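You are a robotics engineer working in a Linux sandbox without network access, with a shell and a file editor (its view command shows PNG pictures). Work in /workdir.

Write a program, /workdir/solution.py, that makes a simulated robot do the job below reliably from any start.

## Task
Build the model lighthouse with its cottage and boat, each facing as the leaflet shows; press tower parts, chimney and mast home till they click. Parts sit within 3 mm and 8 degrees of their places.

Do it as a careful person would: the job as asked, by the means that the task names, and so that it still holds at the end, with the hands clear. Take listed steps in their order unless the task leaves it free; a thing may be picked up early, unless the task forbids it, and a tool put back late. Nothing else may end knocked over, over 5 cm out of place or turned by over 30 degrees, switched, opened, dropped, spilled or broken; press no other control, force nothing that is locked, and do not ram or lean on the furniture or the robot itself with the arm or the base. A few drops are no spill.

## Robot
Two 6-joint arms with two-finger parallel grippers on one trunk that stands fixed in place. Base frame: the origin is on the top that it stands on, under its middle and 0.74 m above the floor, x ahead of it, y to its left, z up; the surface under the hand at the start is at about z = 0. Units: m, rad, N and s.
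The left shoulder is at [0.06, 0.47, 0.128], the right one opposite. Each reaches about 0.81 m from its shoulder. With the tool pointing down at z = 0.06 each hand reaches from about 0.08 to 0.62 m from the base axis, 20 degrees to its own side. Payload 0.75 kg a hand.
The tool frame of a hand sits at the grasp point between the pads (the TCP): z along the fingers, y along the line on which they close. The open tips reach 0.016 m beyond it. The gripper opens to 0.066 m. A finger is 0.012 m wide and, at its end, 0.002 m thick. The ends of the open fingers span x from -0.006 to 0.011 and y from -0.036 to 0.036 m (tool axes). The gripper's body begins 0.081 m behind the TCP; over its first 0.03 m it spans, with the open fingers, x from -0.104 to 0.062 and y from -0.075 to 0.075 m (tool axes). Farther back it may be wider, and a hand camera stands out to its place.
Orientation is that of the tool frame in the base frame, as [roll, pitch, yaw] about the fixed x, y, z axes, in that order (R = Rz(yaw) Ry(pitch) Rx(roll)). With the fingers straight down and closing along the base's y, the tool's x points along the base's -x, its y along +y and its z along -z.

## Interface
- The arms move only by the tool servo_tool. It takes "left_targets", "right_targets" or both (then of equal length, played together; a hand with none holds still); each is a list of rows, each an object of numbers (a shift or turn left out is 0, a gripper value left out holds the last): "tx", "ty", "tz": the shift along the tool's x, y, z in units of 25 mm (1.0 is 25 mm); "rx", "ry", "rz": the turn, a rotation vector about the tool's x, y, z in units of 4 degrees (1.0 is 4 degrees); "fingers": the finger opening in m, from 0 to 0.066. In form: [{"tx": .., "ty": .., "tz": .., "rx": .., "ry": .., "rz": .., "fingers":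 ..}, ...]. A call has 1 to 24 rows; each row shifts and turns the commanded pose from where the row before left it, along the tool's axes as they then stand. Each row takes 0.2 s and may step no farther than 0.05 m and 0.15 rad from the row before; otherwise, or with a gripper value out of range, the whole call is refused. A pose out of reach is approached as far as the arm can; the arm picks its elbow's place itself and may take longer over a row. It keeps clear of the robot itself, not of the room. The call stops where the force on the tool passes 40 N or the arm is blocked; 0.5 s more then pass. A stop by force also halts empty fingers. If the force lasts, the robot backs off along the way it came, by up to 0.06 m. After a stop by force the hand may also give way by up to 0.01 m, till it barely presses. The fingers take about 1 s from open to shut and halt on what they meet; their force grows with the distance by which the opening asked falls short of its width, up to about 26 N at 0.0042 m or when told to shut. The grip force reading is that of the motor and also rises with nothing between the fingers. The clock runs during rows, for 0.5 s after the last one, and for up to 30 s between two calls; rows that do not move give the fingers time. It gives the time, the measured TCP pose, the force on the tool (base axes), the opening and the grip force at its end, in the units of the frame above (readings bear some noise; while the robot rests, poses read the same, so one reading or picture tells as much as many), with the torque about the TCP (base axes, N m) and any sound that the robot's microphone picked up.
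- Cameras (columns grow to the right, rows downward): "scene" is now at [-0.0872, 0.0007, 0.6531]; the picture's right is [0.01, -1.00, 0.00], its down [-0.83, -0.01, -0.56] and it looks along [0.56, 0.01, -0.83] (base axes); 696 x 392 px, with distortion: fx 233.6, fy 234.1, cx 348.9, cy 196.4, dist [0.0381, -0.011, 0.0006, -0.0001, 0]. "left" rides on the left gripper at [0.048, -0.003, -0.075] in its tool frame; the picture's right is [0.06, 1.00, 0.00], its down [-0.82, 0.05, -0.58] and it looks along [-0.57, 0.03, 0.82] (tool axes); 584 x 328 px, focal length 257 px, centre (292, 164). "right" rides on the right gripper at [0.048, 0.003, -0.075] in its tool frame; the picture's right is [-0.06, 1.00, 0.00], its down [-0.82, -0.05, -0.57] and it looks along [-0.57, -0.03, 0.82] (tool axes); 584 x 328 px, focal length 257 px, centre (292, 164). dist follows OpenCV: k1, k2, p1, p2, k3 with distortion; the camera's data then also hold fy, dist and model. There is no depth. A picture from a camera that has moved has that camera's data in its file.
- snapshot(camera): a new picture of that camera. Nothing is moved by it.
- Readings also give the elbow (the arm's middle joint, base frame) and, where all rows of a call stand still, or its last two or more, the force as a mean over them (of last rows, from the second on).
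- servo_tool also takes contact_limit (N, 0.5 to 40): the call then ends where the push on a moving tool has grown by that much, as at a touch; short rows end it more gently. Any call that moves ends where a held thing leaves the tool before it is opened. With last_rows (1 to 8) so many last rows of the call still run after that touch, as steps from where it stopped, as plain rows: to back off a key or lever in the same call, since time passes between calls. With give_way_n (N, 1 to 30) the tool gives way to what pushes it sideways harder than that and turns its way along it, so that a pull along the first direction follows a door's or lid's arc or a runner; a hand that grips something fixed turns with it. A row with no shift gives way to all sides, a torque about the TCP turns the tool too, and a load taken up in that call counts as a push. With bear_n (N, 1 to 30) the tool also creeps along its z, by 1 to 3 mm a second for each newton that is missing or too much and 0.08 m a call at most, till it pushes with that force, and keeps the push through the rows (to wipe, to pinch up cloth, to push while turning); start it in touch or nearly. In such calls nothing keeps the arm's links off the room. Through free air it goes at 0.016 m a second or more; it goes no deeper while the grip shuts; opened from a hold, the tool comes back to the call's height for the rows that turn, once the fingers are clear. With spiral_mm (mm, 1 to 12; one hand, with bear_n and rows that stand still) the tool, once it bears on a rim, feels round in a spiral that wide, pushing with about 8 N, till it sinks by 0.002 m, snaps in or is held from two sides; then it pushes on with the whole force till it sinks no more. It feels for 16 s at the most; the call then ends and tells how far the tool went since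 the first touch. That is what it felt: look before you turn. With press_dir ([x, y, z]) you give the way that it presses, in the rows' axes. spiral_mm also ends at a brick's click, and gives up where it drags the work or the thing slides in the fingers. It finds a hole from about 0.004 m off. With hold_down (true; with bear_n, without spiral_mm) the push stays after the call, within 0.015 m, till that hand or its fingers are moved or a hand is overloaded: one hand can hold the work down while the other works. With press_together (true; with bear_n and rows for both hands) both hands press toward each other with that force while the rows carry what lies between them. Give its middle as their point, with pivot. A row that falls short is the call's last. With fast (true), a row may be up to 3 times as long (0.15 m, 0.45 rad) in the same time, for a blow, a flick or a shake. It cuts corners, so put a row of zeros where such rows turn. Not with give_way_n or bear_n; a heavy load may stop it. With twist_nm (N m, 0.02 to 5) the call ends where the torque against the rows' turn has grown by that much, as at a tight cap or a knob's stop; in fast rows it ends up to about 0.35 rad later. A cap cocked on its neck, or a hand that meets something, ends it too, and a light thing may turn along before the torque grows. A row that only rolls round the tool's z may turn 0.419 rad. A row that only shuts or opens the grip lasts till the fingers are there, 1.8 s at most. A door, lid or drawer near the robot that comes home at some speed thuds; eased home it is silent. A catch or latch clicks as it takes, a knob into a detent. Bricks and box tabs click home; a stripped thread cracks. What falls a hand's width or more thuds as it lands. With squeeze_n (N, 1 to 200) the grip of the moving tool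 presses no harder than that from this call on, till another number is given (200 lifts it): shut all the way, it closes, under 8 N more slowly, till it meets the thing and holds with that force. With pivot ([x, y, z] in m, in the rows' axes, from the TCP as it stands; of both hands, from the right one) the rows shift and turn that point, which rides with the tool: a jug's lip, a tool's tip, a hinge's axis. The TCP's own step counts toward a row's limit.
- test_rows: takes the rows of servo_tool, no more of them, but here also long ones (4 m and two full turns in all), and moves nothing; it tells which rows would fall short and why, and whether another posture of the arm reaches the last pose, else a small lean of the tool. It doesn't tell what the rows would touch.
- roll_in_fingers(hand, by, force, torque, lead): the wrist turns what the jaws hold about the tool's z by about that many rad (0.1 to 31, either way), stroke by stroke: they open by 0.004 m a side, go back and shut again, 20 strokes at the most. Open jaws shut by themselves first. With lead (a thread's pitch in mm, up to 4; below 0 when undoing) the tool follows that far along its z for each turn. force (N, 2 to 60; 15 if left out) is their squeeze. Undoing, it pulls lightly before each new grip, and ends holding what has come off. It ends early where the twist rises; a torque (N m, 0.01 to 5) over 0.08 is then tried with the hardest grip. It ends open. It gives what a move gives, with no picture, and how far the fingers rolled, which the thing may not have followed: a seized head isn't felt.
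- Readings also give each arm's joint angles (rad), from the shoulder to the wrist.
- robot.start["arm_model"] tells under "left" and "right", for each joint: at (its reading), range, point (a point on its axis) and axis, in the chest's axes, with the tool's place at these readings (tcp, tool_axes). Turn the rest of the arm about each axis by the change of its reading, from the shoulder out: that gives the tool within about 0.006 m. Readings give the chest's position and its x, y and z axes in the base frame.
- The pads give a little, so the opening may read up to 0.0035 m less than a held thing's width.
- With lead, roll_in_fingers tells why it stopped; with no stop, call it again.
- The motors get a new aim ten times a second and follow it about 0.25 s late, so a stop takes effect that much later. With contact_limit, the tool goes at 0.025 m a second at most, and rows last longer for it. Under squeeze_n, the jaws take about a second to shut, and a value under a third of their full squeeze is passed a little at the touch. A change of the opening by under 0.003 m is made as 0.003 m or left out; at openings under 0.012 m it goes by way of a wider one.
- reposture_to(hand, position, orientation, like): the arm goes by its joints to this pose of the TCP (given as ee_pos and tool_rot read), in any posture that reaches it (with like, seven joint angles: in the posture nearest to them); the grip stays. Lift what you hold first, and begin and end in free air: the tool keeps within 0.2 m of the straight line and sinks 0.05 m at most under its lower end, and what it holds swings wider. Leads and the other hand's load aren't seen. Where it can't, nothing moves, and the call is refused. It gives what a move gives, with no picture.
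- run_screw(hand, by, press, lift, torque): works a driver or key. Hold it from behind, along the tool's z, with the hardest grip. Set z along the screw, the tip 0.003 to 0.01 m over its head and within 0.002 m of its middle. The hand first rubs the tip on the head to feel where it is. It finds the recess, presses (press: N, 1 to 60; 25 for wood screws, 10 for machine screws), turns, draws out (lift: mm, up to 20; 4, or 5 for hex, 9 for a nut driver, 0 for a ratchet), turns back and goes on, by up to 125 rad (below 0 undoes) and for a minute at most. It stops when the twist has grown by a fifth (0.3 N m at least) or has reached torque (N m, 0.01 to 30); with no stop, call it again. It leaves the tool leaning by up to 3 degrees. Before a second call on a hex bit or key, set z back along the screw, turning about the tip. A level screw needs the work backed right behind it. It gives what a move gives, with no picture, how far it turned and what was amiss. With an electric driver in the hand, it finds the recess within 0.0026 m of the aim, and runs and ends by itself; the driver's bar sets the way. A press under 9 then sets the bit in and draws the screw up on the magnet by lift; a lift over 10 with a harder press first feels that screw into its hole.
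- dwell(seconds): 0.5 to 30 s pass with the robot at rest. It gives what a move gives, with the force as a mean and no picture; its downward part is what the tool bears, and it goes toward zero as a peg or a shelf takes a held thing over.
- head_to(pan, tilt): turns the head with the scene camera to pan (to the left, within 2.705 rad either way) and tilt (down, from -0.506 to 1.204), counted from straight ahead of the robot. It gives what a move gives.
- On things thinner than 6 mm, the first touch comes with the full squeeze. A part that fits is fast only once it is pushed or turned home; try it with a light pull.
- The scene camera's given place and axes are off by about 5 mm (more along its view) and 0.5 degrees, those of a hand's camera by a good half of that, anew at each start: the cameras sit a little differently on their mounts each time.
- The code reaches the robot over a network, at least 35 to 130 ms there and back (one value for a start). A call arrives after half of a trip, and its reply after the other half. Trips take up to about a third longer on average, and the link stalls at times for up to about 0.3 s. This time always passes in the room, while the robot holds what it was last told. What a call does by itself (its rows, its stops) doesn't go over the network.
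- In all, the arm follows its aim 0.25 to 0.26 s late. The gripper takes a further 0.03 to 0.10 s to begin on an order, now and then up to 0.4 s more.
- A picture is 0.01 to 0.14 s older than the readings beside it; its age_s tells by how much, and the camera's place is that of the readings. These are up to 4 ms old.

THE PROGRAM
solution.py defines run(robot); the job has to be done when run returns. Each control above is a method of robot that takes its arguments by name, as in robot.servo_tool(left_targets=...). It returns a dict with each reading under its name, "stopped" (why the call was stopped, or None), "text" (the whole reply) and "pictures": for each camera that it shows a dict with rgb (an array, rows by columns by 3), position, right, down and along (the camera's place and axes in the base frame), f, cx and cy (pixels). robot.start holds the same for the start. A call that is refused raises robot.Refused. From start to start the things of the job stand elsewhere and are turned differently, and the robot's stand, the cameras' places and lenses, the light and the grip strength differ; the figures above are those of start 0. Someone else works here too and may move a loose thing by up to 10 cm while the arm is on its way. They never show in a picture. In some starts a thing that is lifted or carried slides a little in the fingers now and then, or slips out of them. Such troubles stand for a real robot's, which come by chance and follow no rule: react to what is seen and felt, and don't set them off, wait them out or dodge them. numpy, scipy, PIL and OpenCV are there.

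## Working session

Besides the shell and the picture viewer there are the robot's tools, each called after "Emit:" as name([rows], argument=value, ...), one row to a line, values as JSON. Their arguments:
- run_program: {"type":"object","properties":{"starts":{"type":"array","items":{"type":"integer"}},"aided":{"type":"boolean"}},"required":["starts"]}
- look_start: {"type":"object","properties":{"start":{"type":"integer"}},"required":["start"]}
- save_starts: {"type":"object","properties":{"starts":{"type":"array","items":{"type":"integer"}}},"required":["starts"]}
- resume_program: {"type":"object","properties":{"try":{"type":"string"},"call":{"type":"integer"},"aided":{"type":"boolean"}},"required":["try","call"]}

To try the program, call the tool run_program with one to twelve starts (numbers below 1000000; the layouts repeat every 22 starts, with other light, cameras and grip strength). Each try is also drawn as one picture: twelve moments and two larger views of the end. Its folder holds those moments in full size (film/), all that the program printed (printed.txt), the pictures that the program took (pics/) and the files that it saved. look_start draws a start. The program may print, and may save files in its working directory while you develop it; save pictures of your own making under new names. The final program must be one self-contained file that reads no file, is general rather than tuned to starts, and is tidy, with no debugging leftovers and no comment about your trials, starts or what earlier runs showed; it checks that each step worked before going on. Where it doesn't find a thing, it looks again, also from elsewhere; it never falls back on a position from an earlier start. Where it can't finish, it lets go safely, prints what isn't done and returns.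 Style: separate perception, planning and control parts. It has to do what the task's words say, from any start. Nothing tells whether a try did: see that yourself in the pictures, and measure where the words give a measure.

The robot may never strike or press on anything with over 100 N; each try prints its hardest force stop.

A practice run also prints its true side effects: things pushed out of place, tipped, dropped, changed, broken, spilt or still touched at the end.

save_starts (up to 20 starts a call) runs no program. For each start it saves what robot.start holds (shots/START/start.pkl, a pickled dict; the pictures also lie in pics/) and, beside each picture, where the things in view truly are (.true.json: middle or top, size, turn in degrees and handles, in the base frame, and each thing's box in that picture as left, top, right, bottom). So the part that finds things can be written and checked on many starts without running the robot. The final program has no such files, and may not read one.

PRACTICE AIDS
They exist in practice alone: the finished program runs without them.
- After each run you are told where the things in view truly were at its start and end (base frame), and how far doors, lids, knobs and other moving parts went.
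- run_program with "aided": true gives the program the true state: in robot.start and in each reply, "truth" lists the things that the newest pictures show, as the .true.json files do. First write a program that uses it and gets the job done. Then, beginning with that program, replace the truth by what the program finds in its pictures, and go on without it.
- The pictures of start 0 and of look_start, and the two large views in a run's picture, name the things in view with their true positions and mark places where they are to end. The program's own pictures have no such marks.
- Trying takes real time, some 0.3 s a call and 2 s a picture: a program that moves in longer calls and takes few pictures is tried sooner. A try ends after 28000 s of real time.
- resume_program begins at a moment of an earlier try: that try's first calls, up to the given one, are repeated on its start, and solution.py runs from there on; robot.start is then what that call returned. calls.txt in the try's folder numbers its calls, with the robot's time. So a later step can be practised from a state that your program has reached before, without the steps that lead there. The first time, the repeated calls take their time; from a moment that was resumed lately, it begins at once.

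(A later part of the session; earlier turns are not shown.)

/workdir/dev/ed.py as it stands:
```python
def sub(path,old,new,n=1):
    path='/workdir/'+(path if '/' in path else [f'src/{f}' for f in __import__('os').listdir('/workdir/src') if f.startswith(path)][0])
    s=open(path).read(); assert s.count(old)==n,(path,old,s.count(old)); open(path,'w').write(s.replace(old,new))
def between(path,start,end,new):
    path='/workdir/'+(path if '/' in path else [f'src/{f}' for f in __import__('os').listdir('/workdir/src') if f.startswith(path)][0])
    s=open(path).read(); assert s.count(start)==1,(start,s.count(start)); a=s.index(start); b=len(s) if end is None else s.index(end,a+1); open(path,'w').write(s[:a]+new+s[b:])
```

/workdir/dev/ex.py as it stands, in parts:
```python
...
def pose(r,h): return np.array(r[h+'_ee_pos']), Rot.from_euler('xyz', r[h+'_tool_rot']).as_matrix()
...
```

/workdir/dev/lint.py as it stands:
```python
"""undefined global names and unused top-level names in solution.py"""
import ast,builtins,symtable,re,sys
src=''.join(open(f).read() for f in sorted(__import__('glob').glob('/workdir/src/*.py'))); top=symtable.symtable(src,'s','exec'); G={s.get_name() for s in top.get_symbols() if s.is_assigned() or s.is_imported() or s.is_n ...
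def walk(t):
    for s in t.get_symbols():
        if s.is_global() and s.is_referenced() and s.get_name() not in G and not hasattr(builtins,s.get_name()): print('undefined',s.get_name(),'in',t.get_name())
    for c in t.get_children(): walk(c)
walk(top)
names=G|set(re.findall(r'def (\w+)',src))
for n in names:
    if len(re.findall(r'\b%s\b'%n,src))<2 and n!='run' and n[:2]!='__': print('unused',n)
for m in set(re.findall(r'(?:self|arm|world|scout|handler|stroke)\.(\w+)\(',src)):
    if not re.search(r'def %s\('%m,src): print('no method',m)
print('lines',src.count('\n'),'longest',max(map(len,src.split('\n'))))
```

```bash
cd /workdir; grep -n "heading\|wrap(" src/*.py; cat dev/aid.py; cat dev/x5.py; cat build.py; cat dev/x_trace.py | head -120
```

```text
src/10_frames.py:64:def heading(pose):
src/10_frames.py:68:def wrap(angle):
np.set_printoptions(suppress=True, precision=3, linewidth=190)
TRUE={'model island':'island','tower foot':'foot','wide red tower ring':'wide red ring','wide white tower ring':'wide white ring','narrow red tower ring':'narrow red ring','narrow white tower ring':'narrow white ring',
 'tower gallery':'gallery','model beacon':'beacon','lantern glass':'glass','lantern dome':'dome','model cottage':'cottage','cottage roof':'roof','model chimney':'chimney','model fishing boat':'boat','wheelhouse':'wheelhouse','model mast':'mast',
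 'first lighthouse tray':'right tray','second lighthouse tray':'left tray','lighthouse leaflet':'leaflet'}
def true_pose(t):
    c=np.array(t['centre'])
    if t['tilt']>45:
        R=turn(2,t['yaw']*DEG)@turn(0,np.pi/2); return frame(c-R[:,2]*t['size'][2]/2,R)
    return frame([c[0],c[1],t['foot_top_z'][0]],turn(2,t['yaw']*DEG))
def draw(view,bodies,ks=None,s=2,crop=None,rot=True,gamma=.8):
    im=cv2.resize((255*(view.image[...,::-1]/255)**gamma).clip(0,255).astype('u1'),None,fx=s,fy=s,interpolation=cv2.INTER_CUBIC)
    for k in (range(len(bodies)) if ks is None else ks):
        o=view.outline([bodies[k]]+bodies[:k]+bodies[k+1:],250)
        if o is None: continue
        for p in (view.pixels(apply(bodies[k][1],o.points))+.5)*s-.5: cv2.circle(im,(int(round(p[0]*4)),int(round(p[1]*4))),3,(0,255,0),-1,cv2.LINE_AA,2)
    if crop is not None:
        x0,y0,w,h=crop; x0=int(np.clip(x0,0,view.size[0]-w)); y0=int(np.clip(y0,0,view.size[1]-h)); im=im[int(y0*s):int(y0*s)+int(h*s),int(x0*s):int(x0*s)+int(w*s)]
    return np.ascontiguousarray(im[::-1,::-1] if rot else im)
def sheet(ims,c,name='/workdir/pics/a.png'):
    H=max(i.shape[0] for i in ims);W=max(i.shape[1] for i in ims)
    ims=[np.pad(i,((0,H-i.shape[0]),(0,W-i.shape[1]),(0,0))) for i in ims]
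    while len(ims)%c: ims.append(ims[0]*0)
    cv2.imwrite(name,np.vstack([np.hstack(ims[i:i+c]) for i in range(0,len(ims),c)]))
def label(im,text):
    for k,t in enumerate(text.split('\n')): cv2.putText(im,t,(4,16+16*k),0,.5,(0,0,0),3,cv2.LINE_AA); cv2.putText(im,t,(4,16+16*k),0,.5,(0,255,255),1,cv2.LINE_AA)
    return im
def six(d): return '[%s | %s]'%(' '.join('%.1f'%v for v in d[:3]/MM),' '.join('%.1f'%v for v in d[3:]/DEG))
CAP=3000; CAP_S=12000
exec(open('/workdir/dev/x_trace.py').read())
"""python3 build.py [extra.py ...]  -> solution.py (src/*.py + extras)"""
import sys,glob
def source(extra=()):
    parts=[open(f).read().strip('\n') for f in sorted(glob.glob('/workdir/src/*.py'))+list(extra)]
    return '\n\n\n'.join(parts)+'\n'
if __name__=='__main__':
    open('/workdir/solution.py','w').write(source(sys.argv[1:]))
# tracing wrapper round the real program: log.txt (details), short prints, overlay pictures v###.jpg, checkpoints ck####.pkl
exec(open('/workdir/dev/aid.py').read())
import sys,pickle,time,traceback,os,io
LOG=open('log.txt','w',buffering=1)
def log(*a): print(*a,file=LOG)
CAP=globals().get('CAP',1700); CAP_S=globals().get('CAP_S',4000); T0=time.time(); RESUME=globals().get('RESUME'); HOOK=globals().get('HOOK'); FIX=globals().get('FIX')
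class Spy:
    def __init__(s,robot):
        s.robot,s.start,s.Refused,s.truth,s.n,s.log=robot,robot.start,robot.Refused,{},0,[]; s.see(robot.start)
    def see(s,r):
        for t in r.get('truth') or []:
            if t['name'] in TRUE: s.truth[TRUE[t['name']]]=dict(t,n=s.n)
    def __getattr__(s,name):
        def call(**kw):
            if s.n>CAP or time.time()-T0>CAP_S: raise SystemError('dev cap')
            try: r=getattr(s.robot,name)(**kw)
            except s.Refused as e: log('REFUSED',s.n,name,e); s.log.append((name,kw,None)); raise
            s.n+=1; s.see(r); s.log.append((name,kw,{k:v for k,v in r.items() if k!='text'} if KEEP else None))
            if r.get('stopped') or r.get('heard'): log('  !!',s.n,(r.get('stopped') or '')[:150],r.get('heard',''))
            return r
        return call
KEEP=True; SPY=None
class Pk(pickle.Pickler):
    def persistent_id(s,o):
        if isinstance(o,Kind): return 'kind:'+o.name
        if isinstance(o,Spy): return 'robot:'
        if isinstance(o,type) and globals().get(o.__name__) is o and o.__name__ not in('Counter','Rotation'): return 'class:'+o.__name__
class Upk(pickle.Unpickler):
    def persistent_load(s,p):
        a,b=p.split(':'); return KINDS[b] if a=='kind' else SPY if a=='robot' else globals()[b]
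JOB=[]
def checkpoint(job):
    JOB[:]=[job]
    with open('ck%04d.pkl'%SPY.n,'wb') as f: Pk(f).dump(job)
def short(n): return n if ' ' not in n else ''.join(x[0] for x in n.split())
def wrap_method(cls,name,before=None,after=None):
    f=getattr(cls,name)
    def g(self,*a,**k):
        if before: before(self,*a,**k)
        r=f(self,*a,**k)
        if after: after(self,r,*a,**k)
        return r
    setattr(cls,name,g)
def true_rel(w,name):
    """error of the estimate, judged from the island"""
    T=SPY.truth
    if name not in T or T[name]['n']!=SPY.n or 'island' not in T: return ''
    k=KINDS[name]; P=inverse(w.things['island'].placed())@w.things[name].placed(); Q=inverse(true_pose(T['island']))
    e=apply(P,k.mesh.middle)-apply(Q,T[name]['centre'])
    if isinstance(w.things[name].parent,Tool) and k.on!='island' and k.on in T and T[k.on]['n']==SPY.n and w.things[k.on].home:
        e=e-(apply(inverse(w.things['island'].placed()),w.things[k.on].middle())-apply(Q,T[k.on]['centre']))
    return ' err[%s]'%' '.join('%.1f'%v for v in true_pose(T['island'])[:3,:3]@e/MM)+(' yaw %.0f'%np.degrees(wrap(heading(P)-heading(Q)-T[name]['yaw']*DEG)))*(not k.round)+' tilt %d/%.0f'%(T[name]['tilt'],np.degrees(np.arccos(np.clip(P[2,2],-1,1))))
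FOCUS=[None]
def after_look(s,shot,arm,things,shifted=()):
    w=s.world; f=FOCUS[0]
    log('  look',SPY.n,arm.side[0],' '.join('%s %.2f%s'%(short(k)[:5],v,'!'*(w.things[k] in shot.absent)) for k,v in shot.qualities.items()),true_rel(w,f.name) if f is not None and not f.lost else '')
    B=w.bodies(); cv2.imwrite('v%04d.jpg'%SPY.n,label(draw(shot.view,B,[i for i,t in enumerate(w.present()) if t.name in shot.qualities],s=1.5),'%d %s'%(SPY.n,f.name if f else '')),[1,88])
wrap_method(Scout,'look',after=after_look)
def state(arm,tag):
    r=arm.reply; s=arm.side; f=FOCUS[0]; w=arm.world; x=''
    if f is not None and f.parent is arm.tool and w.knows(f.kind.on):
        m=w.misfit(f); d=m[:3]/MM
        if norm(d)<60: x=' rel[%.1f %.1f %.1f] tilt %.1f'%(*d,norm(m[3:5])/DEG)
    h=JOB[0].handler if JOB else None
    if isinstance(h,Presser) and norm(h.miss())<.03: x=' rel[%.1f %.1f %.1f]'%tuple(h.miss()/MM)
    log('   ',SPY.n,tag,'e[%.1f %.1f %.1f]'%tuple(arm.error()/MM),'lag',' '.join('%d'%v for v in (arm.commanded()-arm.tool.joints)*1e3),'F %.0f %.0f %.0f'%tuple(r[s+'_contact_force']),'op %.1f'%(r[s+'_opening']/MM),x)
wrap_method(Arm,'creep',after=lambda a,r,*x,**k:state(a,'creep' if k.get('upright',True) else 'lower'))
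wrap_method(Arm,'command_to',after=lambda a,r,*x:state(a,'cmd') if sys._getframe(2).f_code.co_name not in('creep','send') else 0)
wrap_method(Arm,'grip',after=lambda a,r,*x:state(a,'grip'))
wrap_method(Arm,'travel',after=lambda a,r,*x:state(a,'travel'))
def begin(tag):
    def f(h,*a):
        FOCUS[0]=h.thing; m=h.move; T=(m.source if tag=='pick' else m.target)@m.hold.tool
        log('==',SPY.n,tag,h.thing.name,m.side,'top' if isinstance(h,Presser) else 'exact' if m.hold.exact else 'pinch','w%.0f'%(m.hold.width/MM),'lean %.0f'%np.degrees(np.arctan2(-T[2,0],-T[2,2])),'at',T[:3,3].round(3),'q',h.arm.tool.joints_for(T).round(2))
    return f
for nm in('grasp','fit','set_down'): wrap_method(Handler,nm,before=begin('pick' if nm=='grasp' else nm))
wrap_method(Handler,'back_off',before=lambda h:log('==',SPY.n,'back off'))
wrap_method(Handler,'press',after=lambda h,r,*a:log('  pressed',h.miss()/MM))
wrap_method(World,'sits',after=lambda w,r,t,*a:0 if a else log('  sits',t.name,r,six(w.misfit(t))))
wrap_method(Scout,'accept',before=lambda s,t:log('  accept',six(s.world.misfit(t)),'owed',s.world.undone(t)))
def ins(s,t): FOCUS[0]=t; log('==',SPY.n,'inspect',t.name)
wrap_method(Scout,'inspect',before=ins,after=lambda s,r,t:log('  examined',t.examined,six(s.world.misfit(t))))
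wrap_method(Stroke,'push',after=lambda s,r,f,b,*a:state(s.arm,('press%d' if sys._getframe(2).f_code.co_name=='press' else 'lower%d')%f))
wrap_method(Stroke,'lift',after=lambda s,r,f:state(s.arm,'lift'))
def ex(s,t,*a): FOCUS[0]=t; log('==',SPY.n,'examine',t.name,t.middle().round(3))
wrap_method(Scout,'examine',before=ex,after=lambda s,r,t,*a:log('  examined',t.examined,true_rel(s.world,t.name) if t.examined else ''))
def se(s,*a):
    m=[k.name for k in PARTS if not s.world.knows(k.name)]
    if m: log('==',SPY.n,'search',m)
wrap_method(Scout,'search',before=se)
wrap_method(Scout,'survey_table',before=lambda s:log('==',SPY.n,'survey_table'))
wrap_method(Job,'step',before=lambda j,k:checkpoint(j))
wrap_method(Job,'press_again',before=lambda j,t:log('==',SPY.n,'press again',t.name))
wrap_method(Scout,'review',before=lambda s:log('==',SPY.n,'review'))
_identify=identify
def identify(*a):
    r=_identify(*a); log('  identified',' '.join('%s %.2f'%(short(t.name),v) for t,v in r.items())); return r
_recognise=recognise
def recognise(w,v,t,p):
    r=_recognise(w,v,t,p); log('  recognised %.2f'%r,not t.lost); return r
_facings=facings
def facings(*a):
    P,sc=_facings(*a); far=np.abs(wrap((np.arange(len(sc))-sc.argmax())*2*np.pi/len(sc)))>.22; log('  facings best',sc.argmax(),'margin %.0f'%-sc[far].max()); return P,sc
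_init=Trouble.__init__
def init(self,*a): _init(self,*a); log('TROUBLE',SPY.n,str(self)[:200])
Trouble.__init__=init
if RESUME:
    def _resume(job,robot):
        job.__dict__.update(Upk(open('/workdir/runs/%s/ck%04d.pkl'%RESUME,'rb')).load().__dict__); SPY.n=RESUME[1]; job.prepare=lambda:job.__dict__.pop('prepare'); FIX and FIX(job)
    Job.__init__=_resume
if HOOK: HOOK()
_run=run
def run(robot):
    global SPY,T0
    SPY=Spy(robot); t=T0=time.time()
    try: _run(SPY)
    except Exception: log(traceback.format_exc()); print(traceback.format_exc()[-300:])
    finally:
        print('calls',SPY.n,'real %.0f'%(time.time()-t))
        if KEEP:
```

```bash
cd /workdir; cat > /tmp/e.py <<'E'
from ed import *
sub('10','''def heading(pose):
    return np.arctan2(pose[1, 0], pose[0, 0])


def wrap(angle):
    return (angle + np.pi) % (2 * np.pi) - np.pi


''','')
E
PYTHONPATH=dev python3 /tmp/e.py; cat >> dev/aid.py <<'E'
def heading(pose): return np.arctan2(pose[1, 0], pose[0, 0])
def wrap(angle): return (angle + np.pi) % (2 * np.pi) - np.pi
E
python3 build.py; python3 dev/lint.py; python3 build.py dev/x5.py; df -h . | tail -1; du -sh runs
```

```text
lines 2824 longest 145
/dev/vda        252G  9.6G   72G  12% /
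7.0G	runs
```

Emit:
run_program(starts=[50,59,48,61,64,51,52,54,63,56,60,55], aided=true)

```text
start 50: the program ran to its end; ended at 1714 s after 1288 calls; force stops 0; side effects: none; picture: runs/039_start50/film.png
truly, at the start (base frame, m): model island middle [0.52, 0.04, 0.02], turned 90.0 degrees; model beacon middle [0.64, -0.251, 0.02], turned 85.0 degrees; model cottage middle [0.395, 0.312, 0.022], turned -83.0 degrees; cottage roof middle [0.49, 0.423, 0.023], turned -161.0 degrees; model fishing boat middle [0.562, 0.412, 0.018], turned -105.0 degrees; wheelhouse middle [0.566, 0.301, 0.014], turned -60.0 degrees; tower foot middle [0.452, -0.163, 0.028], turned 70.0 degrees; wide red tower ring middle [0.533, -0.325, 0.026], turned 85.0 degrees; wide white tower ring middle [0.641, -0.174, 0.026], turned 85.0 degrees; narrow red tower ring middle [0.535, -0.24, 0.026], turned 85.0 degrees; narrow white tower ring middle [0.633, -0.329, 0.026], turned 85.0 degrees; tower gallery middle [0.433, -0.317, 0.015], turned 85.0 degrees; lantern glass middle [0.44, -0.237, 0.023], turned 85.0 degrees; lantern dome middle [0.547, -0.161, 0.024], turned 85.0 degrees; model chimney middle [0.415, 0.094, 0.007], turned 141.0 degrees; model mast middle [0.625, 0.254, 0.036], turned 88.0 degrees
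truly, at the end (base frame, m): model island middle [0.52, 0.04, 0.02], turned 90.0 degrees; model cottage middle [0.486, 0.066, 0.047], turned 90.0 degrees; cottage roof middle [0.486, 0.066, 0.077], turned 90.0 degrees; model fishing boat middle [0.563, 0.104, 0.03], turned 90.0 degrees; wheelhouse middle [0.562, 0.086, 0.044], turned -90.0 degrees; tower foot middle [0.502, -0.026, 0.054], turned 90.0 degrees; wide red tower ring middle [0.502, -0.026, 0.09], turned 88.0 degrees; wide white tower ring middle [0.502, -0.026, 0.124], turned 104.0 degrees; narrow red tower ring middle [0.502, -0.026, 0.158], turned 76.0 degrees; narrow white tower ring middle [0.502, -0.026, 0.192], turned 95.0 degrees; tower gallery middle [0.502, -0.026, 0.216], turned 25.0 degrees; lantern glass middle [0.502, -0.026, 0.238], turned 5.0 degrees; lantern dome middle [0.502, -0.026, 0.27], turned 38.0 degrees; model chimney middle [0.486, 0.083, 0.095], turned 102.0 degrees; model mast middle [0.563, 0.117, 0.066], turned 79.0 degrees; blue t-shirt middle [0.301, -0.505, 0.039], its own corners (two of the hem, then the upper outer ends) [[0.297, -0.428, 0.007], [0.328, -0.511, 0.002], [0.201, -0.525, 0.001], [0.373, -0.449, 0.003]], the middle of its top edge [0.226, -0.566, 0.007], 15% lying open
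Trying again: the boat isn't where it was
The model is built.
calls 1288 real 2319

start 59: the program ran to its end; ended at 785 s after 621 calls; force stops 0; side effects: lh gallery is still touched; picture: runs/039_start59/film.png
truly, at the start (base frame, m): model island middle [0.57, -0.06, 0.02], turned 90.0 degrees; model beacon middle [0.685, -0.344, 0.02], turned 87.0 degrees; model cottage middle [0.462, 0.169, 0.022], turned -70.0 degrees; cottage roof middle [0.471, 0.312, 0.023], turned -34.0 degrees; model fishing boat middle [0.574, 0.209, 0.018], turned -177.0 degrees; wheelhouse middle [0.492, 0.232, 0.014], turned -112.0 degrees; tower foot middle [0.495, -0.261, 0.028], turned 72.0 degrees; wide red tower ring middle [0.581, -0.421, 0.026], turned 87.0 degrees; wide white tower ring middle [0.685, -0.267, 0.026], turned 87.0 degrees; narrow red tower ring middle [0.581, -0.336, 0.026], turned 87.0 degrees; narrow white tower ring middle [0.681, -0.422, 0.026], turned 87.0 degrees; tower gallery middle [0.481, -0.416, 0.015], turned 87.0 degrees; lantern glass middle [0.486, -0.336, 0.023], turned 87.0 degrees; lantern dome middle [0.59, -0.257, 0.024], turned 87.0 degrees; model chimney middle [0.562, 0.079, 0.007], turned -42.0 degrees; model mast middle [0.69, 0.16, 0.036], turned 90.0 degrees
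truly, at the end (base frame, m): model island middle [0.57, -0.06, 0.02], turned 90.0 degrees; model cottage middle [0.462, 0.169, 0.022], turned -70.0 degrees; cottage roof middle [0.471, 0.312, 0.023], turned -34.0 degrees; model fishing boat middle [0.574, 0.209, 0.018], turned -177.0 degrees; wheelhouse middle [0.492, 0.232, 0.014], turned -112.0 degrees; tower foot middle [0.552, -0.126, 0.054], turned 90.0 degrees; wide red tower ring middle [0.552, -0.126, 0.09], turned 117.0 degrees; wide white tower ring middle [0.552, -0.126, 0.124], turned 99.0 degrees; narrow red tower ring middle [0.552, -0.126, 0.158], turned 113.0 degrees; narrow white tower ring middle [0.552, -0.126, 0.192], turned 116.0 degrees; tower gallery middle [0.498, -0.16, 0.262], turned 174.0 degrees; lantern glass middle [0.486, -0.336, 0.023], turned 87.0 degrees; lantern dome middle [0.59, -0.257, 0.024], turned 87.0 degrees; model chimney middle [0.562, 0.079, 0.007], turned -42.0 degrees; model mast middle [0.69, 0.16, 0.036], turned 90.0 degrees; lighthouse leaflet middle [0.243, -0.067, 0.133], turned 85.0 degrees
Trying again: the gallery doesn't go onto its peg
Trying again: there is no place to put the gallery down
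Trying again: there is no place to put the gallery down
Trying again: there is no place to put the gallery down
Trying again: there is no place to put the gallery down
Trying again: there is no place to put the gallery down
Trying again: there is no place to put the gallery down
Trying again: there is no place to put the gallery down
Trying again: there is no place to put the gallery down
Trying again: there is no place to put the gallery down
Trying again: there is no place to put the gallery down
Trying again: there is no place to put the gallery down
Trying again: there is no place to put the gallery down
Trying again: there is no place to put the gallery down
Trying again: there is no place to put the gallery down
Trying again: there is no place to put the gallery down
Trying again: there is no place to put the gallery down
Trying again: there is no place to put the gallery down
Trying again: there is no place to put the gallery down
Trying again: there is no place to put the gallery down
Giving up: the gallery can't be got into its place.
Trying again: there is no place to put the gallery down
Trying again: there is no place to put the gallery down
The gallery is still in the right hand.
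Not done: gallery, beacon, glass, dome, cottage, roof, chimney, boat, wheelhouse, mast.
calls 621 real 1229

start 48: the program ran to its end; ended at 2433 s after 1767 calls; force stops 0; side effects: none; picture: runs/039_start48/film.png
truly, at the start (base frame, m): model island middle [0.446, -0.045, 0.02], turned -93.0 degrees; model beacon middle [0.642, -0.357, 0.02], turned 88.0 degrees; model cottage middle [0.459, 0.157, 0.022], turned 10.0 degrees; cottage roof middle [0.667, 0.23, 0.023], turned -68.0 degrees; model fishing boat middle [0.57, 0.307, 0.018], turned 130.0 degrees; wheelhouse middle [0.465, 0.257, 0.014], turned -128.0 degrees; tower foot middle [0.45, -0.278, 0.028], turned 73.0 degrees; wide red tower ring middle [0.539, -0.436, 0.026], turned 88.0 degrees; wide white tower ring middle [0.64, -0.28, 0.026], turned 88.0 degrees; narrow red tower ring middle [0.537, -0.351, 0.026], turned 88.0 degrees; narrow white tower ring middle [0.639, -0.435, 0.026], turned 88.0 degrees; tower gallery middle [0.439, -0.432, 0.015], turned 88.0 degrees; lantern glass middle [0.442, -0.352, 0.023], turned 88.0 degrees; lantern dome middle [0.545, -0.271, 0.024], turned 88.0 degrees; model chimney middle [0.708, 0.067, 0.007], turned -155.0 degrees; model mast middle [0.64, 0.16, 0.036], turned 90.0 degrees
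truly, at the end (base frame, m): model island middle [0.446, -0.045, 0.02], turned -93.0 degrees; model cottage middle [0.479, -0.073, 0.047], turned -93.0 degrees; cottage roof middle [0.479, -0.072, 0.077], turned -93.0 degrees; model fishing boat middle [0.4, -0.107, 0.03], turned -92.0 degrees; wheelhouse middle [0.401, -0.089, 0.044], turned -92.0 degrees; tower foot middle [0.467, 0.02, 0.054], turned -92.0 degrees; wide red tower ring middle [0.467, 0.02, 0.09], turned 96.0 degrees; wide white tower ring middle [0.467, 0.02, 0.124], turned 71.0 degrees; narrow red tower ring middle [0.467, 0.02, 0.158], turned 73.0 degrees; narrow white tower ring middle [0.467, 0.02, 0.192], turned 94.0 degrees; tower gallery middle [0.467, 0.02, 0.215], turned 12.0 degrees; lantern glass middle [0.467, 0.02, 0.238], turned 17.0 degrees; lantern dome middle [0.467, 0.02, 0.27], turned 32.0 degrees; model chimney middle [0.478, -0.089, 0.095], turned 135.0 degrees; model mast middle [0.399, -0.12, 0.066], turned 45.0 degrees; blue t-shirt middle [0.301, -0.605, 0.039], its own corners (two of the hem, then the upper outer ends) [[0.297, -0.528, 0.007], [0.328, -0.611, 0.002], [0.201, -0.625, 0.001], [0.373, -0.549, 0.003]], the middle of its top edge [0.226, -0.666, 0.007], 15% lying open
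Trying again: stopped in row 8 (right hand): the held thing left the tool; the commanded pose is now the measured one
The model is built.
calls 1767 real 3452

start 61: the program ran to its end; ended at 2712 s after 1835 calls; force stops 0; side effects: none; picture: runs/039_start61/film.png
truly, at the start (base frame, m): model island middle [0.44, -0.046, 0.02], turned -93.0 degrees; model beacon middle [0.636, -0.383, 0.02], turned 91.0 degrees; model cottage middle [0.586, 0.141, 0.022], turned 66.0 degrees; cottage roof middle [0.428, 0.242, 0.023], turned -14.0 degrees; model fishing boat middle [0.521, 0.246, 0.018], turned -80.0 degrees; wheelhouse middle [0.554, 0.313, 0.014], turned 141.0 degrees; tower foot middle [0.44, -0.313, 0.028], turned 76.0 degrees; wide red tower ring middle [0.537, -0.467, 0.026], turned 91.0 degrees; wide white tower ring middle [0.63, -0.306, 0.026], turned 91.0 degrees; narrow red tower ring middle [0.531, -0.382, 0.026], turned 91.0 degrees; narrow white tower ring middle [0.637, -0.461, 0.026], turned 91.0 degrees; tower gallery middle [0.437, -0.468, 0.015], turned 91.0 degrees; lantern glass middle [0.436, -0.388, 0.023], turned 91.0 degrees; lantern dome middle [0.535, -0.302, 0.024], turned 91.0 degrees; model chimney middle [0.669, 0.037, 0.007], turned -3.0 degrees; model mast middle [0.64, 0.16, 0.036], turned 90.0 degrees
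truly, at the end (base frame, m): model island middle [0.44, -0.046, 0.02], turned -93.0 degrees; model cottage middle [0.472, -0.074, 0.047], turned -93.0 degrees; cottage roof middle [0.472, -0.074, 0.077], turned -93.0 degrees; model fishing boat middle [0.393, -0.107, 0.03], turned -93.0 degrees; wheelhouse middle [0.394, -0.088, 0.044], turned 177.0 degrees; tower foot middle [0.462, 0.019, 0.054], turned -94.0 degrees; wide red tower ring middle [0.462, 0.019, 0.09], turned 178.0 degrees; wide white tower ring middle [0.462, 0.019, 0.124], turned 137.0 degrees; narrow red tower ring middle [0.462, 0.019, 0.158], turned 168.0 degrees; narrow white tower ring middle [0.462, 0.019, 0.192], turned 177.0 degrees; tower gallery middle [0.462, 0.019, 0.215], turned -165.0 degrees; lantern glass middle [0.462, 0.019, 0.238], turned 18.0 degrees; lantern dome middle [0.462, 0.019, 0.27], turned -157.0 degrees; model chimney middle [0.471, -0.09, 0.095], turned 135.0 degrees; model mast middle [0.393, -0.12, 0.066], turned 37.0 degrees; blue t-shirt middle [0.301, -0.605, 0.039], its own corners (two of the hem, then the upper outer ends) [[0.297, -0.528, 0.007], [0.328, -0.611, 0.002], [0.201, -0.625, 0.001], [0.373, -0.549, 0.003]], the middle of its top edge [0.226, -0.666, 0.007], 15% lying open
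The model is built.
calls 1835 real 3669

start 64: the program ran to its end; ended at 2153 s after 1547 calls; force stops 0; side effects: none; picture: runs/039_start64/film.png
truly, at the start (base frame, m): model island middle [0.526, -0.002, 0.02], turned 12.0 degrees; model beacon middle [0.666, -0.266, 0.02], turned 92.0 degrees; model cottage middle [0.42, 0.143, 0.018], turned -27.0 degrees; cottage roof middle [0.544, 0.372, 0.023], turned 144.0 degrees; model fishing boat middle [0.632, 0.427, 0.018], turned -138.0 degrees; wheelhouse middle [0.587, 0.302, 0.014], turned 167.0 degrees; tower foot middle [0.47, -0.199, 0.028], turned 77.0 degrees; wide red tower ring middle [0.569, -0.352, 0.026], turned 92.0 degrees; wide white tower ring middle [0.659, -0.189, 0.026], turned 92.0 degrees; narrow red tower ring middle [0.561, -0.267, 0.026], turned 92.0 degrees; narrow white tower ring middle [0.668, -0.344, 0.026], turned 92.0 degrees; tower gallery middle [0.469, -0.354, 0.015], turned 92.0 degrees; lantern glass middle [0.467, -0.274, 0.023], turned 92.0 degrees; lantern dome middle [0.564, -0.187, 0.024], turned 92.0 degrees; model chimney middle [0.571, 0.161, 0.007], turned 46.0 degrees; model mast middle [0.64, 0.26, 0.036], turned 90.0 degrees
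truly, at the end (base frame, m): model island middle [0.526, -0.002, 0.02], turned 12.0 degrees; model cottage middle [0.544, 0.037, 0.047], turned 13.0 degrees; cottage roof middle [0.543, 0.037, 0.077], turned 13.0 degrees; model fishing boat middle [0.597, -0.03, 0.03], turned 11.0 degrees; wheelhouse middle [0.578, -0.034, 0.044], turned 101.0 degrees; tower foot middle [0.458, 0.001, 0.054], turned 13.0 degrees; wide red tower ring middle [0.458, 0.001, 0.09], turned 102.0 degrees; wide white tower ring middle [0.458, 0.001, 0.124], turned 117.0 degrees; narrow red tower ring middle [0.458, 0.001, 0.158], turned 85.0 degrees; narrow white tower ring middle [0.458, 0.001, 0.192], turned 105.0 degrees; tower gallery middle [0.458, 0.001, 0.216], turned 40.0 degrees; lantern glass middle [0.458, 0.001, 0.238], turned 37.0 degrees; lantern dome middle [0.458, 0.001, 0.27], turned 76.0 degrees; model chimney middle [0.56, 0.041, 0.095], turned 113.0 degrees; model mast middle [0.61, -0.028, 0.066], turned 13.0 degrees; blue t-shirt middle [0.301, -0.505, 0.039], its own corners (two of the hem, then the upper outer ends) [[0.297, -0.428, 0.007], [0.328, -0.511, 0.002], [0.201, -0.525, 0.001], [0.373, -0.449, 0.003]], the middle of its top edge [0.226, -0.566, 0.007], 15% lying open
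Trying again: stopped in row 9 (right hand): the held thing left the tool; the commanded pose is now the measured one
The model is built.
calls 1547 real 3015

start 51: the program ran to its end; ended at 1669 s after 1278 calls; force stops 0; side effects: none; picture: runs/039_start51/film.png
truly, at the start (base frame, m): model island middle [0.489, -0.002, 0.02], turned 96.0 degrees; model beacon middle [0.65, -0.295, 0.02], turned 86.0 degrees; model cottage middle [0.554, 0.199, 0.022], turned -164.0 degrees; cottage roof middle [0.598, 0.268, 0.023], turned -14.0 degrees; model fishing boat middle [0.57, 0.374, 0.018], turned 175.0 degrees; wheelhouse middle [0.474, 0.283, 0.014], turned 7.0 degrees; tower foot middle [0.46, -0.211, 0.028], turned 71.0 degrees; wide red tower ring middle [0.545, -0.372, 0.026], turned 86.0 degrees; wide white tower ring middle [0.65, -0.218, 0.026], turned 86.0 degrees; narrow red tower ring middle [0.545, -0.287, 0.026], turned 86.0 degrees; narrow white tower ring middle [0.645, -0.373, 0.026], turned 86.0 degrees; tower gallery middle [0.445, -0.366, 0.015], turned 86.0 degrees; lantern glass middle [0.45, -0.286, 0.023], turned 86.0 degrees; lantern dome middle [0.555, -0.207, 0.024], turned 86.0 degrees; model chimney middle [0.405, 0.166, 0.01], turned 106.0 degrees; model mast middle [0.619, 0.217, 0.036], turned 90.0 degrees
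truly, at the end (base frame, m): model island middle [0.489, -0.002, 0.02], turned 96.0 degrees; model cottage middle [0.452, 0.021, 0.047], turned 96.0 degrees; cottage roof middle [0.451, 0.021, 0.077], turned 97.0 degrees; model fishing boat middle [0.524, 0.067, 0.03], turned 96.0 degrees; wheelhouse middle [0.526, 0.048, 0.044], turned 6.0 degrees; tower foot middle [0.477, -0.069, 0.054], turned 95.0 degrees; wide red tower ring middle [0.477, -0.069, 0.09], turned 103.0 degrees; wide white tower ring middle [0.477, -0.069, 0.124], turned 116.0 degrees; narrow red tower ring middle [0.477, -0.069, 0.158], turned 114.0 degrees; narrow white tower ring middle [0.477, -0.069, 0.192], turned 123.0 degrees; tower gallery middle [0.477, -0.069, 0.215], turned 59.0 degrees; lantern glass middle [0.477, -0.069, 0.238], turned 61.0 degrees; lantern dome middle [0.477, -0.069, 0.27], turned 63.0 degrees; model chimney middle [0.45, 0.038, 0.095], turned 178.0 degrees; model mast middle [0.523, 0.079, 0.066], turned 86.0 degrees; blue t-shirt middle [0.301, -0.555, 0.039], its own corners (two of the hem, then the upper outer ends) [[0.297, -0.478, 0.007], [0.328, -0.561, 0.002], [0.201, -0.575, 0.001], [0.373, -0.499, 0.003]], the middle of its top edge [0.226, -0.616, 0.007], 15% lying open
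Trying again: the foot isn't where it was
The model is built.
calls 1278 real 2438

start 52: the program ran to its end; ended at 2226 s after 1706 calls; force stops 0; side effects: none; picture: runs/039_start52/film.png
truly, at the start (base frame, m): model island middle [0.504, -0.027, 0.02], turned 179.0 degrees; model beacon middle [0.622, -0.345, 0.02], turned 87.0 degrees; model cottage middle [0.414, 0.214, 0.022], turned 68.0 degrees; cottage roof middle [0.424, 0.323, 0.023], turned -8.0 degrees; model fishing boat middle [0.547, 0.299, 0.018], turned -15.0 degrees; wheelhouse middle [0.477, 0.215, 0.014], turned 137.0 degrees; tower foot middle [0.43, -0.263, 0.028], turned 72.0 degrees; wide red tower ring middle [0.518, -0.423, 0.026], turned 87.0 degrees; wide white tower ring middle [0.62, -0.267, 0.026], turned 87.0 degrees; narrow red tower ring middle [0.517, -0.338, 0.026], turned 87.0 degrees; narrow white tower ring middle [0.618, -0.422, 0.026], turned 87.0 degrees; tower gallery middle [0.418, -0.418, 0.015], turned 87.0 degrees; lantern glass middle [0.422, -0.338, 0.023], turned 87.0 degrees; lantern dome middle [0.526, -0.258, 0.024], turned 87.0 degrees; model chimney middle [0.539, 0.074, 0.007], turned 28.0 degrees; model mast middle [0.64, 0.16, 0.036], turned 90.0 degrees
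truly, at the end (base frame, m): model island middle [0.504, -0.028, 0.02], turned 179.0 degrees; model cottage middle [0.477, -0.061, 0.047], turned 179.0 degrees; cottage roof middle [0.477, -0.061, 0.077], turned 179.0 degrees; model fishing boat middle [0.441, 0.016, 0.03], turned 179.0 degrees; wheelhouse middle [0.46, 0.015, 0.044], turned 89.0 degrees; tower foot middle [0.57, -0.047, 0.054], turned -180.0 degrees; wide red tower ring middle [0.57, -0.047, 0.09], turned 169.0 degrees; wide white tower ring middle [0.57, -0.047, 0.124], turned 77.0 degrees; narrow red tower ring middle [0.57, -0.047, 0.158], turned 27.0 degrees; narrow white tower ring middle [0.57, -0.047, 0.192], turned -157.0 degrees; tower gallery middle [0.57, -0.047, 0.216], turned -3.0 degrees; lantern glass middle [0.57, -0.047, 0.238], turned -156.0 degrees; lantern dome middle [0.57, -0.047, 0.27], turned -171.0 degrees; model chimney middle [0.46, -0.061, 0.095], turned 95.0 degrees; model mast middle [0.428, 0.016, 0.066], turned 67.0 degrees; blue t-shirt middle [0.301, -0.605, 0.039], its own corners (two of the hem, then the upper outer ends) [[0.297, -0.528, 0.007], [0.328, -0.611, 0.002], [0.201, -0.625, 0.001], [0.373, -0.549, 0.003]], the middle of its top edge [0.226, -0.666, 0.007], 15% lying open
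Trying again: stopped in row 14 (right hand): the held thing left the tool; the commanded pose is now the measured one
Trying again: the fingers don't get hold of the beacon
Trying again: the beacon doesn't go onto its peg
The model is built.
calls 1706 real 3011

start 54: the program ran to its end; ended at 1765 s after 1322 calls; force stops 0; side effects: none; picture: runs/039_start54/film.png
truly, at the start (base frame, m): model island middle [0.518, -0.026, 0.02], turned 92.0 degrees; model beacon middle [0.658, -0.306, 0.02], turned 88.0 degrees; model cottage middle [0.402, 0.019, 0.018], turned -99.0 degrees; cottage roof middle [0.569, 0.359, 0.023], turned -63.0 degrees; model fishing boat middle [0.612, 0.284, 0.018], turned 5.0 degrees; wheelhouse middle [0.544, 0.261, 0.014], turned 135.0 degrees; tower foot middle [0.466, -0.227, 0.028], turned 73.0 degrees; wide red tower ring middle [0.555, -0.386, 0.026], turned 88.0 degrees; wide white tower ring middle [0.656, -0.229, 0.026], turned 88.0 degrees; narrow red tower ring middle [0.553, -0.3, 0.026], turned 88.0 degrees; narrow white tower ring middle [0.655, -0.384, 0.026], turned 88.0 degrees; tower gallery middle [0.455, -0.382, 0.015], turned 88.0 degrees; lantern glass middle [0.458, -0.302, 0.023], turned 88.0 degrees; lantern dome middle [0.561, -0.221, 0.024], turned 88.0 degrees; model chimney middle [0.666, 0.058, 0.007], turned 156.0 degrees; model mast middle [0.616, 0.214, 0.036], turned 84.0 degrees
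truly, at the end (base frame, m): model island middle [0.518, -0.026, 0.02], turned 92.0 degrees; model cottage middle [0.483, -0.001, 0.047], turned 92.0 degrees; cottage roof middle [0.483, -0.001, 0.077], turned 92.0 degrees; model fishing boat middle [0.558, 0.04, 0.03], turned 92.0 degrees; wheelhouse middle [0.558, 0.022, 0.044], turned 2.0 degrees; tower foot middle [0.502, -0.092, 0.054], turned 92.0 degrees; wide red tower ring middle [0.502, -0.092, 0.09], turned 120.0 degrees; wide white tower ring middle [0.502, -0.092, 0.124], turned 112.0 degrees; narrow red tower ring middle [0.502, -0.092, 0.158], turned 112.0 degrees; narrow white tower ring middle [0.502, -0.092, 0.193], turned 118.0 degrees; tower gallery middle [0.502, -0.092, 0.216], turned 171.0 degrees; lantern glass middle [0.502, -0.092, 0.238], turned 149.0 degrees; lantern dome middle [0.502, -0.092, 0.27], turned 139.0 degrees; model chimney middle [0.483, 0.016, 0.095], turned 98.0 degrees; model mast middle [0.558, 0.053, 0.066], turned 75.0 degrees; blue t-shirt middle [0.301, -0.555, 0.039], its own corners (two of the hem, then the upper outer ends) [[0.297, -0.478, 0.007], [0.328, -0.561, 0.002], [0.201, -0.575, 0.001], [0.373, -0.499, 0.003]], the middle of its top edge [0.226, -0.616, 0.007], 15% lying open
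The model is built.
calls 1322 real 2578

start 63: the program ran to its end; ended at 1515 s after 1247 calls; force stops 0; side effects: none; picture: runs/039_start63/film.png
truly, at the start (base frame, m): model island middle [0.521, -0.018, 0.02], turned 82.0 degrees; model beacon middle [0.629, -0.297, 0.02], turned 93.0 degrees; model cottage middle [0.445, 0.21, 0.022], turned 100.0 degrees; cottage roof middle [0.524, 0.265, 0.023], turned 0.0 degrees; model fishing boat middle [0.596, 0.369, 0.018], turned -30.0 degrees; wheelhouse middle [0.67, 0.264, 0.014], turned -148.0 degrees; tower foot middle [0.43, -0.237, 0.028], turned 78.0 degrees; wide red tower ring middle [0.534, -0.386, 0.026], turned 93.0 degrees; wide white tower ring middle [0.62, -0.221, 0.026], turned 93.0 degrees; narrow red tower ring middle [0.524, -0.302, 0.026], turned 93.0 degrees; narrow white tower ring middle [0.634, -0.375, 0.026], turned 93.0 degrees; tower gallery middle [0.434, -0.392, 0.015], turned 93.0 degrees; lantern glass middle [0.43, -0.312, 0.023], turned 93.0 degrees; lantern dome middle [0.525, -0.221, 0.024], turned 93.0 degrees; model chimney middle [0.705, 0.1, 0.007], turned 149.0 degrees; model mast middle [0.64, 0.21, 0.036], turned 90.0 degrees
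truly, at the end (base frame, m): model island middle [0.521, -0.018, 0.02], turned 82.0 degrees; model cottage middle [0.492, 0.013, 0.047], turned 82.0 degrees; cottage roof middle [0.491, 0.013, 0.077], turned 82.0 degrees; model fishing boat middle [0.573, 0.04, 0.03], turned 82.0 degrees; wheelhouse middle [0.57, 0.022, 0.044], turned 172.0 degrees; tower foot middle [0.494, -0.08, 0.054], turned 81.0 degrees; wide red tower ring middle [0.494, -0.08, 0.09], turned 125.0 degrees; wide white tower ring middle [0.494, -0.08, 0.124], turned 105.0 degrees; narrow red tower ring middle [0.494, -0.08, 0.158], turned 134.0 degrees; narrow white tower ring middle [0.494, -0.08, 0.192], turned 119.0 degrees; tower gallery middle [0.494, -0.08, 0.215], turned 175.0 degrees; lantern glass middle [0.494, -0.08, 0.238], turned 162.0 degrees; lantern dome middle [0.494, -0.08, 0.27], turned 143.0 degrees; model chimney middle [0.494, 0.03, 0.095], turned -111.0 degrees; model mast middle [0.575, 0.053, 0.066], turned 80.0 degrees; blue t-shirt middle [0.301, -0.555, 0.039], its own corners (two of the hem, then the upper outer ends) [[0.297, -0.478, 0.007], [0.328, -0.561, 0.002], [0.201, -0.575, 0.001], [0.373, -0.499, 0.003]], the middle of its top edge [0.226, -0.616, 0.007], 15% lying open
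The model is built.
calls 1247 real 2173

start 56: the program ran to its end; ended at 1571 s after 1205 calls; force stops 0; side effects: none; picture: runs/039_start56/film.png
truly, at the start (base frame, m): model island middle [0.52, -0.01, 0.02], turned 90.0 degrees; model beacon middle [0.608, -0.278, 0.02], turned 91.0 degrees; model cottage middle [0.391, 0.053, 0.018], turned 119.0 degrees; cottage roof middle [0.485, 0.338, 0.023], turned 0.0 degrees; model fishing boat middle [0.634, 0.29, 0.018], turned -91.0 degrees; wheelhouse middle [0.421, 0.331, 0.014], turned 77.0 degrees; tower foot middle [0.412, -0.208, 0.028], turned 76.0 degrees; wide red tower ring middle [0.509, -0.362, 0.026], turned 91.0 degrees; wide white tower ring middle [0.602, -0.201, 0.026], turned 91.0 degrees; narrow red tower ring middle [0.503, -0.277, 0.026], turned 91.0 degrees; narrow white tower ring middle [0.609, -0.356, 0.026], turned 91.0 degrees; tower gallery middle [0.409, -0.363, 0.015], turned 91.0 degrees; lantern glass middle [0.408, -0.283, 0.023], turned 91.0 degrees; lantern dome middle [0.507, -0.197, 0.024], turned 91.0 degrees; model chimney middle [0.517, 0.22, 0.011], turned 81.0 degrees; model mast middle [0.64, 0.21, 0.036], turned 90.0 degrees
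truly, at the end (base frame, m): model island middle [0.52, -0.01, 0.02], turned 90.0 degrees; model cottage middle [0.486, 0.016, 0.047], turned 90.0 degrees; cottage roof middle [0.485, 0.016, 0.077], turned 90.0 degrees; model fishing boat middle [0.563, 0.054, 0.03], turned 91.0 degrees; wheelhouse middle [0.563, 0.035, 0.044], turned -90.0 degrees; tower foot middle [0.502, -0.076, 0.054], turned 91.0 degrees; wide red tower ring middle [0.502, -0.076, 0.09], turned 142.0 degrees; wide white tower ring middle [0.502, -0.076, 0.124], turned 111.0 degrees; narrow red tower ring middle [0.502, -0.076, 0.158], turned 141.0 degrees; narrow white tower ring middle [0.502, -0.076, 0.193], turned 90.0 degrees; tower gallery middle [0.502, -0.076, 0.216], turned 170.0 degrees; lantern glass middle [0.502, -0.076, 0.238], turned 174.0 degrees; lantern dome middle [0.502, -0.076, 0.27], turned 139.0 degrees; model chimney middle [0.485, 0.033, 0.095], turned 138.0 degrees; model mast middle [0.562, 0.067, 0.066], turned 71.0 degrees; blue t-shirt middle [0.301, -0.555, 0.039], its own corners (two of the hem, then the upper outer ends) [[0.297, -0.478, 0.007], [0.328, -0.561, 0.002], [0.201, -0.575, 0.001], [0.373, -0.499, 0.003]], the middle of its top edge [0.226, -0.616, 0.007], 15% lying open
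Trying again: stopped in row 8 (right hand): the held thing left the tool; the commanded pose is now the measured one
The model is built.
calls 1205 real 2244

start 60: the program ran to its end; ended at 1564 s after 1285 calls; force stops 0; side effects: none; picture: runs/039_start60/film.png
truly, at the start (base frame, m): model island middle [0.495, -0.056, 0.02], turned 96.0 degrees; model beacon middle [0.63, -0.332, 0.02], turned 90.0 degrees; model cottage middle [0.699, 0.042, 0.018], turned 138.0 degrees; cottage roof middle [0.496, 0.327, 0.023], turned 45.0 degrees; model fishing boat middle [0.575, 0.308, 0.018], turned -72.0 degrees; wheelhouse middle [0.476, 0.181, 0.014], turned 96.0 degrees; tower foot middle [0.435, -0.26, 0.028], turned 75.0 degrees; wide red tower ring middle [0.53, -0.415, 0.026], turned 90.0 degrees; wide white tower ring middle [0.625, -0.255, 0.026], turned 90.0 degrees; narrow red tower ring middle [0.525, -0.33, 0.026], turned 90.0 degrees; narrow white tower ring middle [0.63, -0.41, 0.026], turned 90.0 degrees; tower gallery middle [0.43, -0.415, 0.015], turned 90.0 degrees; lantern glass middle [0.43, -0.335, 0.023], turned 90.0 degrees; lantern dome middle [0.53, -0.25, 0.024], turned 90.0 degrees; model chimney middle [0.46, 0.14, 0.011], turned 97.0 degrees; model mast middle [0.64, 0.16, 0.036], turned 90.0 degrees
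truly, at the end (base frame, m): model island middle [0.495, -0.056, 0.02], turned 96.0 degrees; model cottage middle [0.458, -0.034, 0.047], turned 97.0 degrees; cottage roof middle [0.458, -0.034, 0.077], turned 99.0 degrees; model fishing boat middle [0.53, 0.013, 0.03], turned 97.0 degrees; wheelhouse middle [0.532, -0.006, 0.044], turned 97.0 degrees; tower foot middle [0.484, -0.124, 0.054], turned 97.0 degrees; wide red tower ring middle [0.484, -0.124, 0.09], turned 137.0 degrees; wide white tower ring middle [0.484, -0.124, 0.124], turned 110.0 degrees; narrow red tower ring middle [0.484, -0.124, 0.158], turned 127.0 degrees; narrow white tower ring middle [0.484, -0.124, 0.193], turned 127.0 degrees; tower gallery middle [0.484, -0.124, 0.216], turned 167.0 degrees; lantern glass middle [0.484, -0.124, 0.238], turned 156.0 degrees; lantern dome middle [0.484, -0.124, 0.27], turned 136.0 degrees; model chimney middle [0.456, -0.017, 0.095], turned 129.0 degrees; model mast middle [0.529, 0.025, 0.066], turned 64.0 degrees; blue t-shirt middle [0.301, -0.605, 0.039], its own corners (two of the hem, then the upper outer ends) [[0.297, -0.528, 0.007], [0.328, -0.611, 0.002], [0.201, -0.625, 0.001], [0.373, -0.549, 0.003]], the middle of its top edge [0.226, -0.666, 0.007], 15% lying open
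The model is built.
calls 1285 real 2206

start 55: the program ran to its end; ended at 1482 s after 1157 calls; force stops 0; side effects: none; picture: runs/039_start55/film.png
truly, at the start (base frame, m): model island middle [0.52, -0.017, 0.02], turned 87.0 degrees; model beacon middle [0.616, -0.304, 0.02], turned 86.0 degrees; model cottage middle [0.45, 0.183, 0.022], turned -86.0 degrees; cottage roof middle [0.461, 0.304, 0.023], turned -107.0 degrees; model fishing boat middle [0.651, 0.381, 0.018], turned 143.0 degrees; wheelhouse middle [0.666, 0.254, 0.014], turned -46.0 degrees; tower foot middle [0.426, -0.22, 0.028], turned 71.0 degrees; wide red tower ring middle [0.511, -0.381, 0.026], turned 86.0 degrees; wide white tower ring middle [0.616, -0.227, 0.026], turned 86.0 degrees; narrow red tower ring middle [0.511, -0.296, 0.026], turned 86.0 degrees; narrow white tower ring middle [0.611, -0.382, 0.026], turned 86.0 degrees; tower gallery middle [0.411, -0.374, 0.015], turned 86.0 degrees; lantern glass middle [0.416, -0.295, 0.023], turned 86.0 degrees; lantern dome middle [0.521, -0.216, 0.024], turned 86.0 degrees; model chimney middle [0.408, 0.109, 0.007], turned 80.0 degrees; model mast middle [0.64, 0.21, 0.036], turned 90.0 degrees
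truly, at the end (base frame, m): model island middle [0.52, -0.017, 0.02], turned 87.0 degrees; model cottage middle [0.487, 0.01, 0.047], turned 86.0 degrees; cottage roof middle [0.487, 0.011, 0.077], turned 86.0 degrees; model fishing boat middle [0.565, 0.045, 0.03], turned 87.0 degrees; wheelhouse middle [0.564, 0.026, 0.044], turned -93.0 degrees; tower foot middle [0.499, -0.083, 0.054], turned 88.0 degrees; wide red tower ring middle [0.499, -0.083, 0.09], turned 147.0 degrees; wide white tower ring middle [0.499, -0.082, 0.124], turned 116.0 degrees; narrow red tower ring middle [0.499, -0.082, 0.159], turned 146.0 degrees; narrow white tower ring middle [0.499, -0.082, 0.193], turned 126.0 degrees; tower gallery middle [0.499, -0.082, 0.216], turned 177.0 degrees; lantern glass middle [0.499, -0.082, 0.238], turned 59.0 degrees; lantern dome middle [0.499, -0.082, 0.27], turned 63.0 degrees; model chimney middle [0.488, 0.028, 0.095], turned 154.0 degrees; model mast middle [0.566, 0.058, 0.066], turned 79.0 degrees; blue t-shirt middle [0.301, -0.555, 0.039], its own corners (two of the hem, then the upper outer ends) [[0.297, -0.478, 0.007], [0.328, -0.561, 0.002], [0.201, -0.575, 0.001], [0.373, -0.499, 0.003]], the middle of its top edge [0.226, -0.616, 0.007], 15% lying open
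The model is built.
calls 1157 real 2116
```

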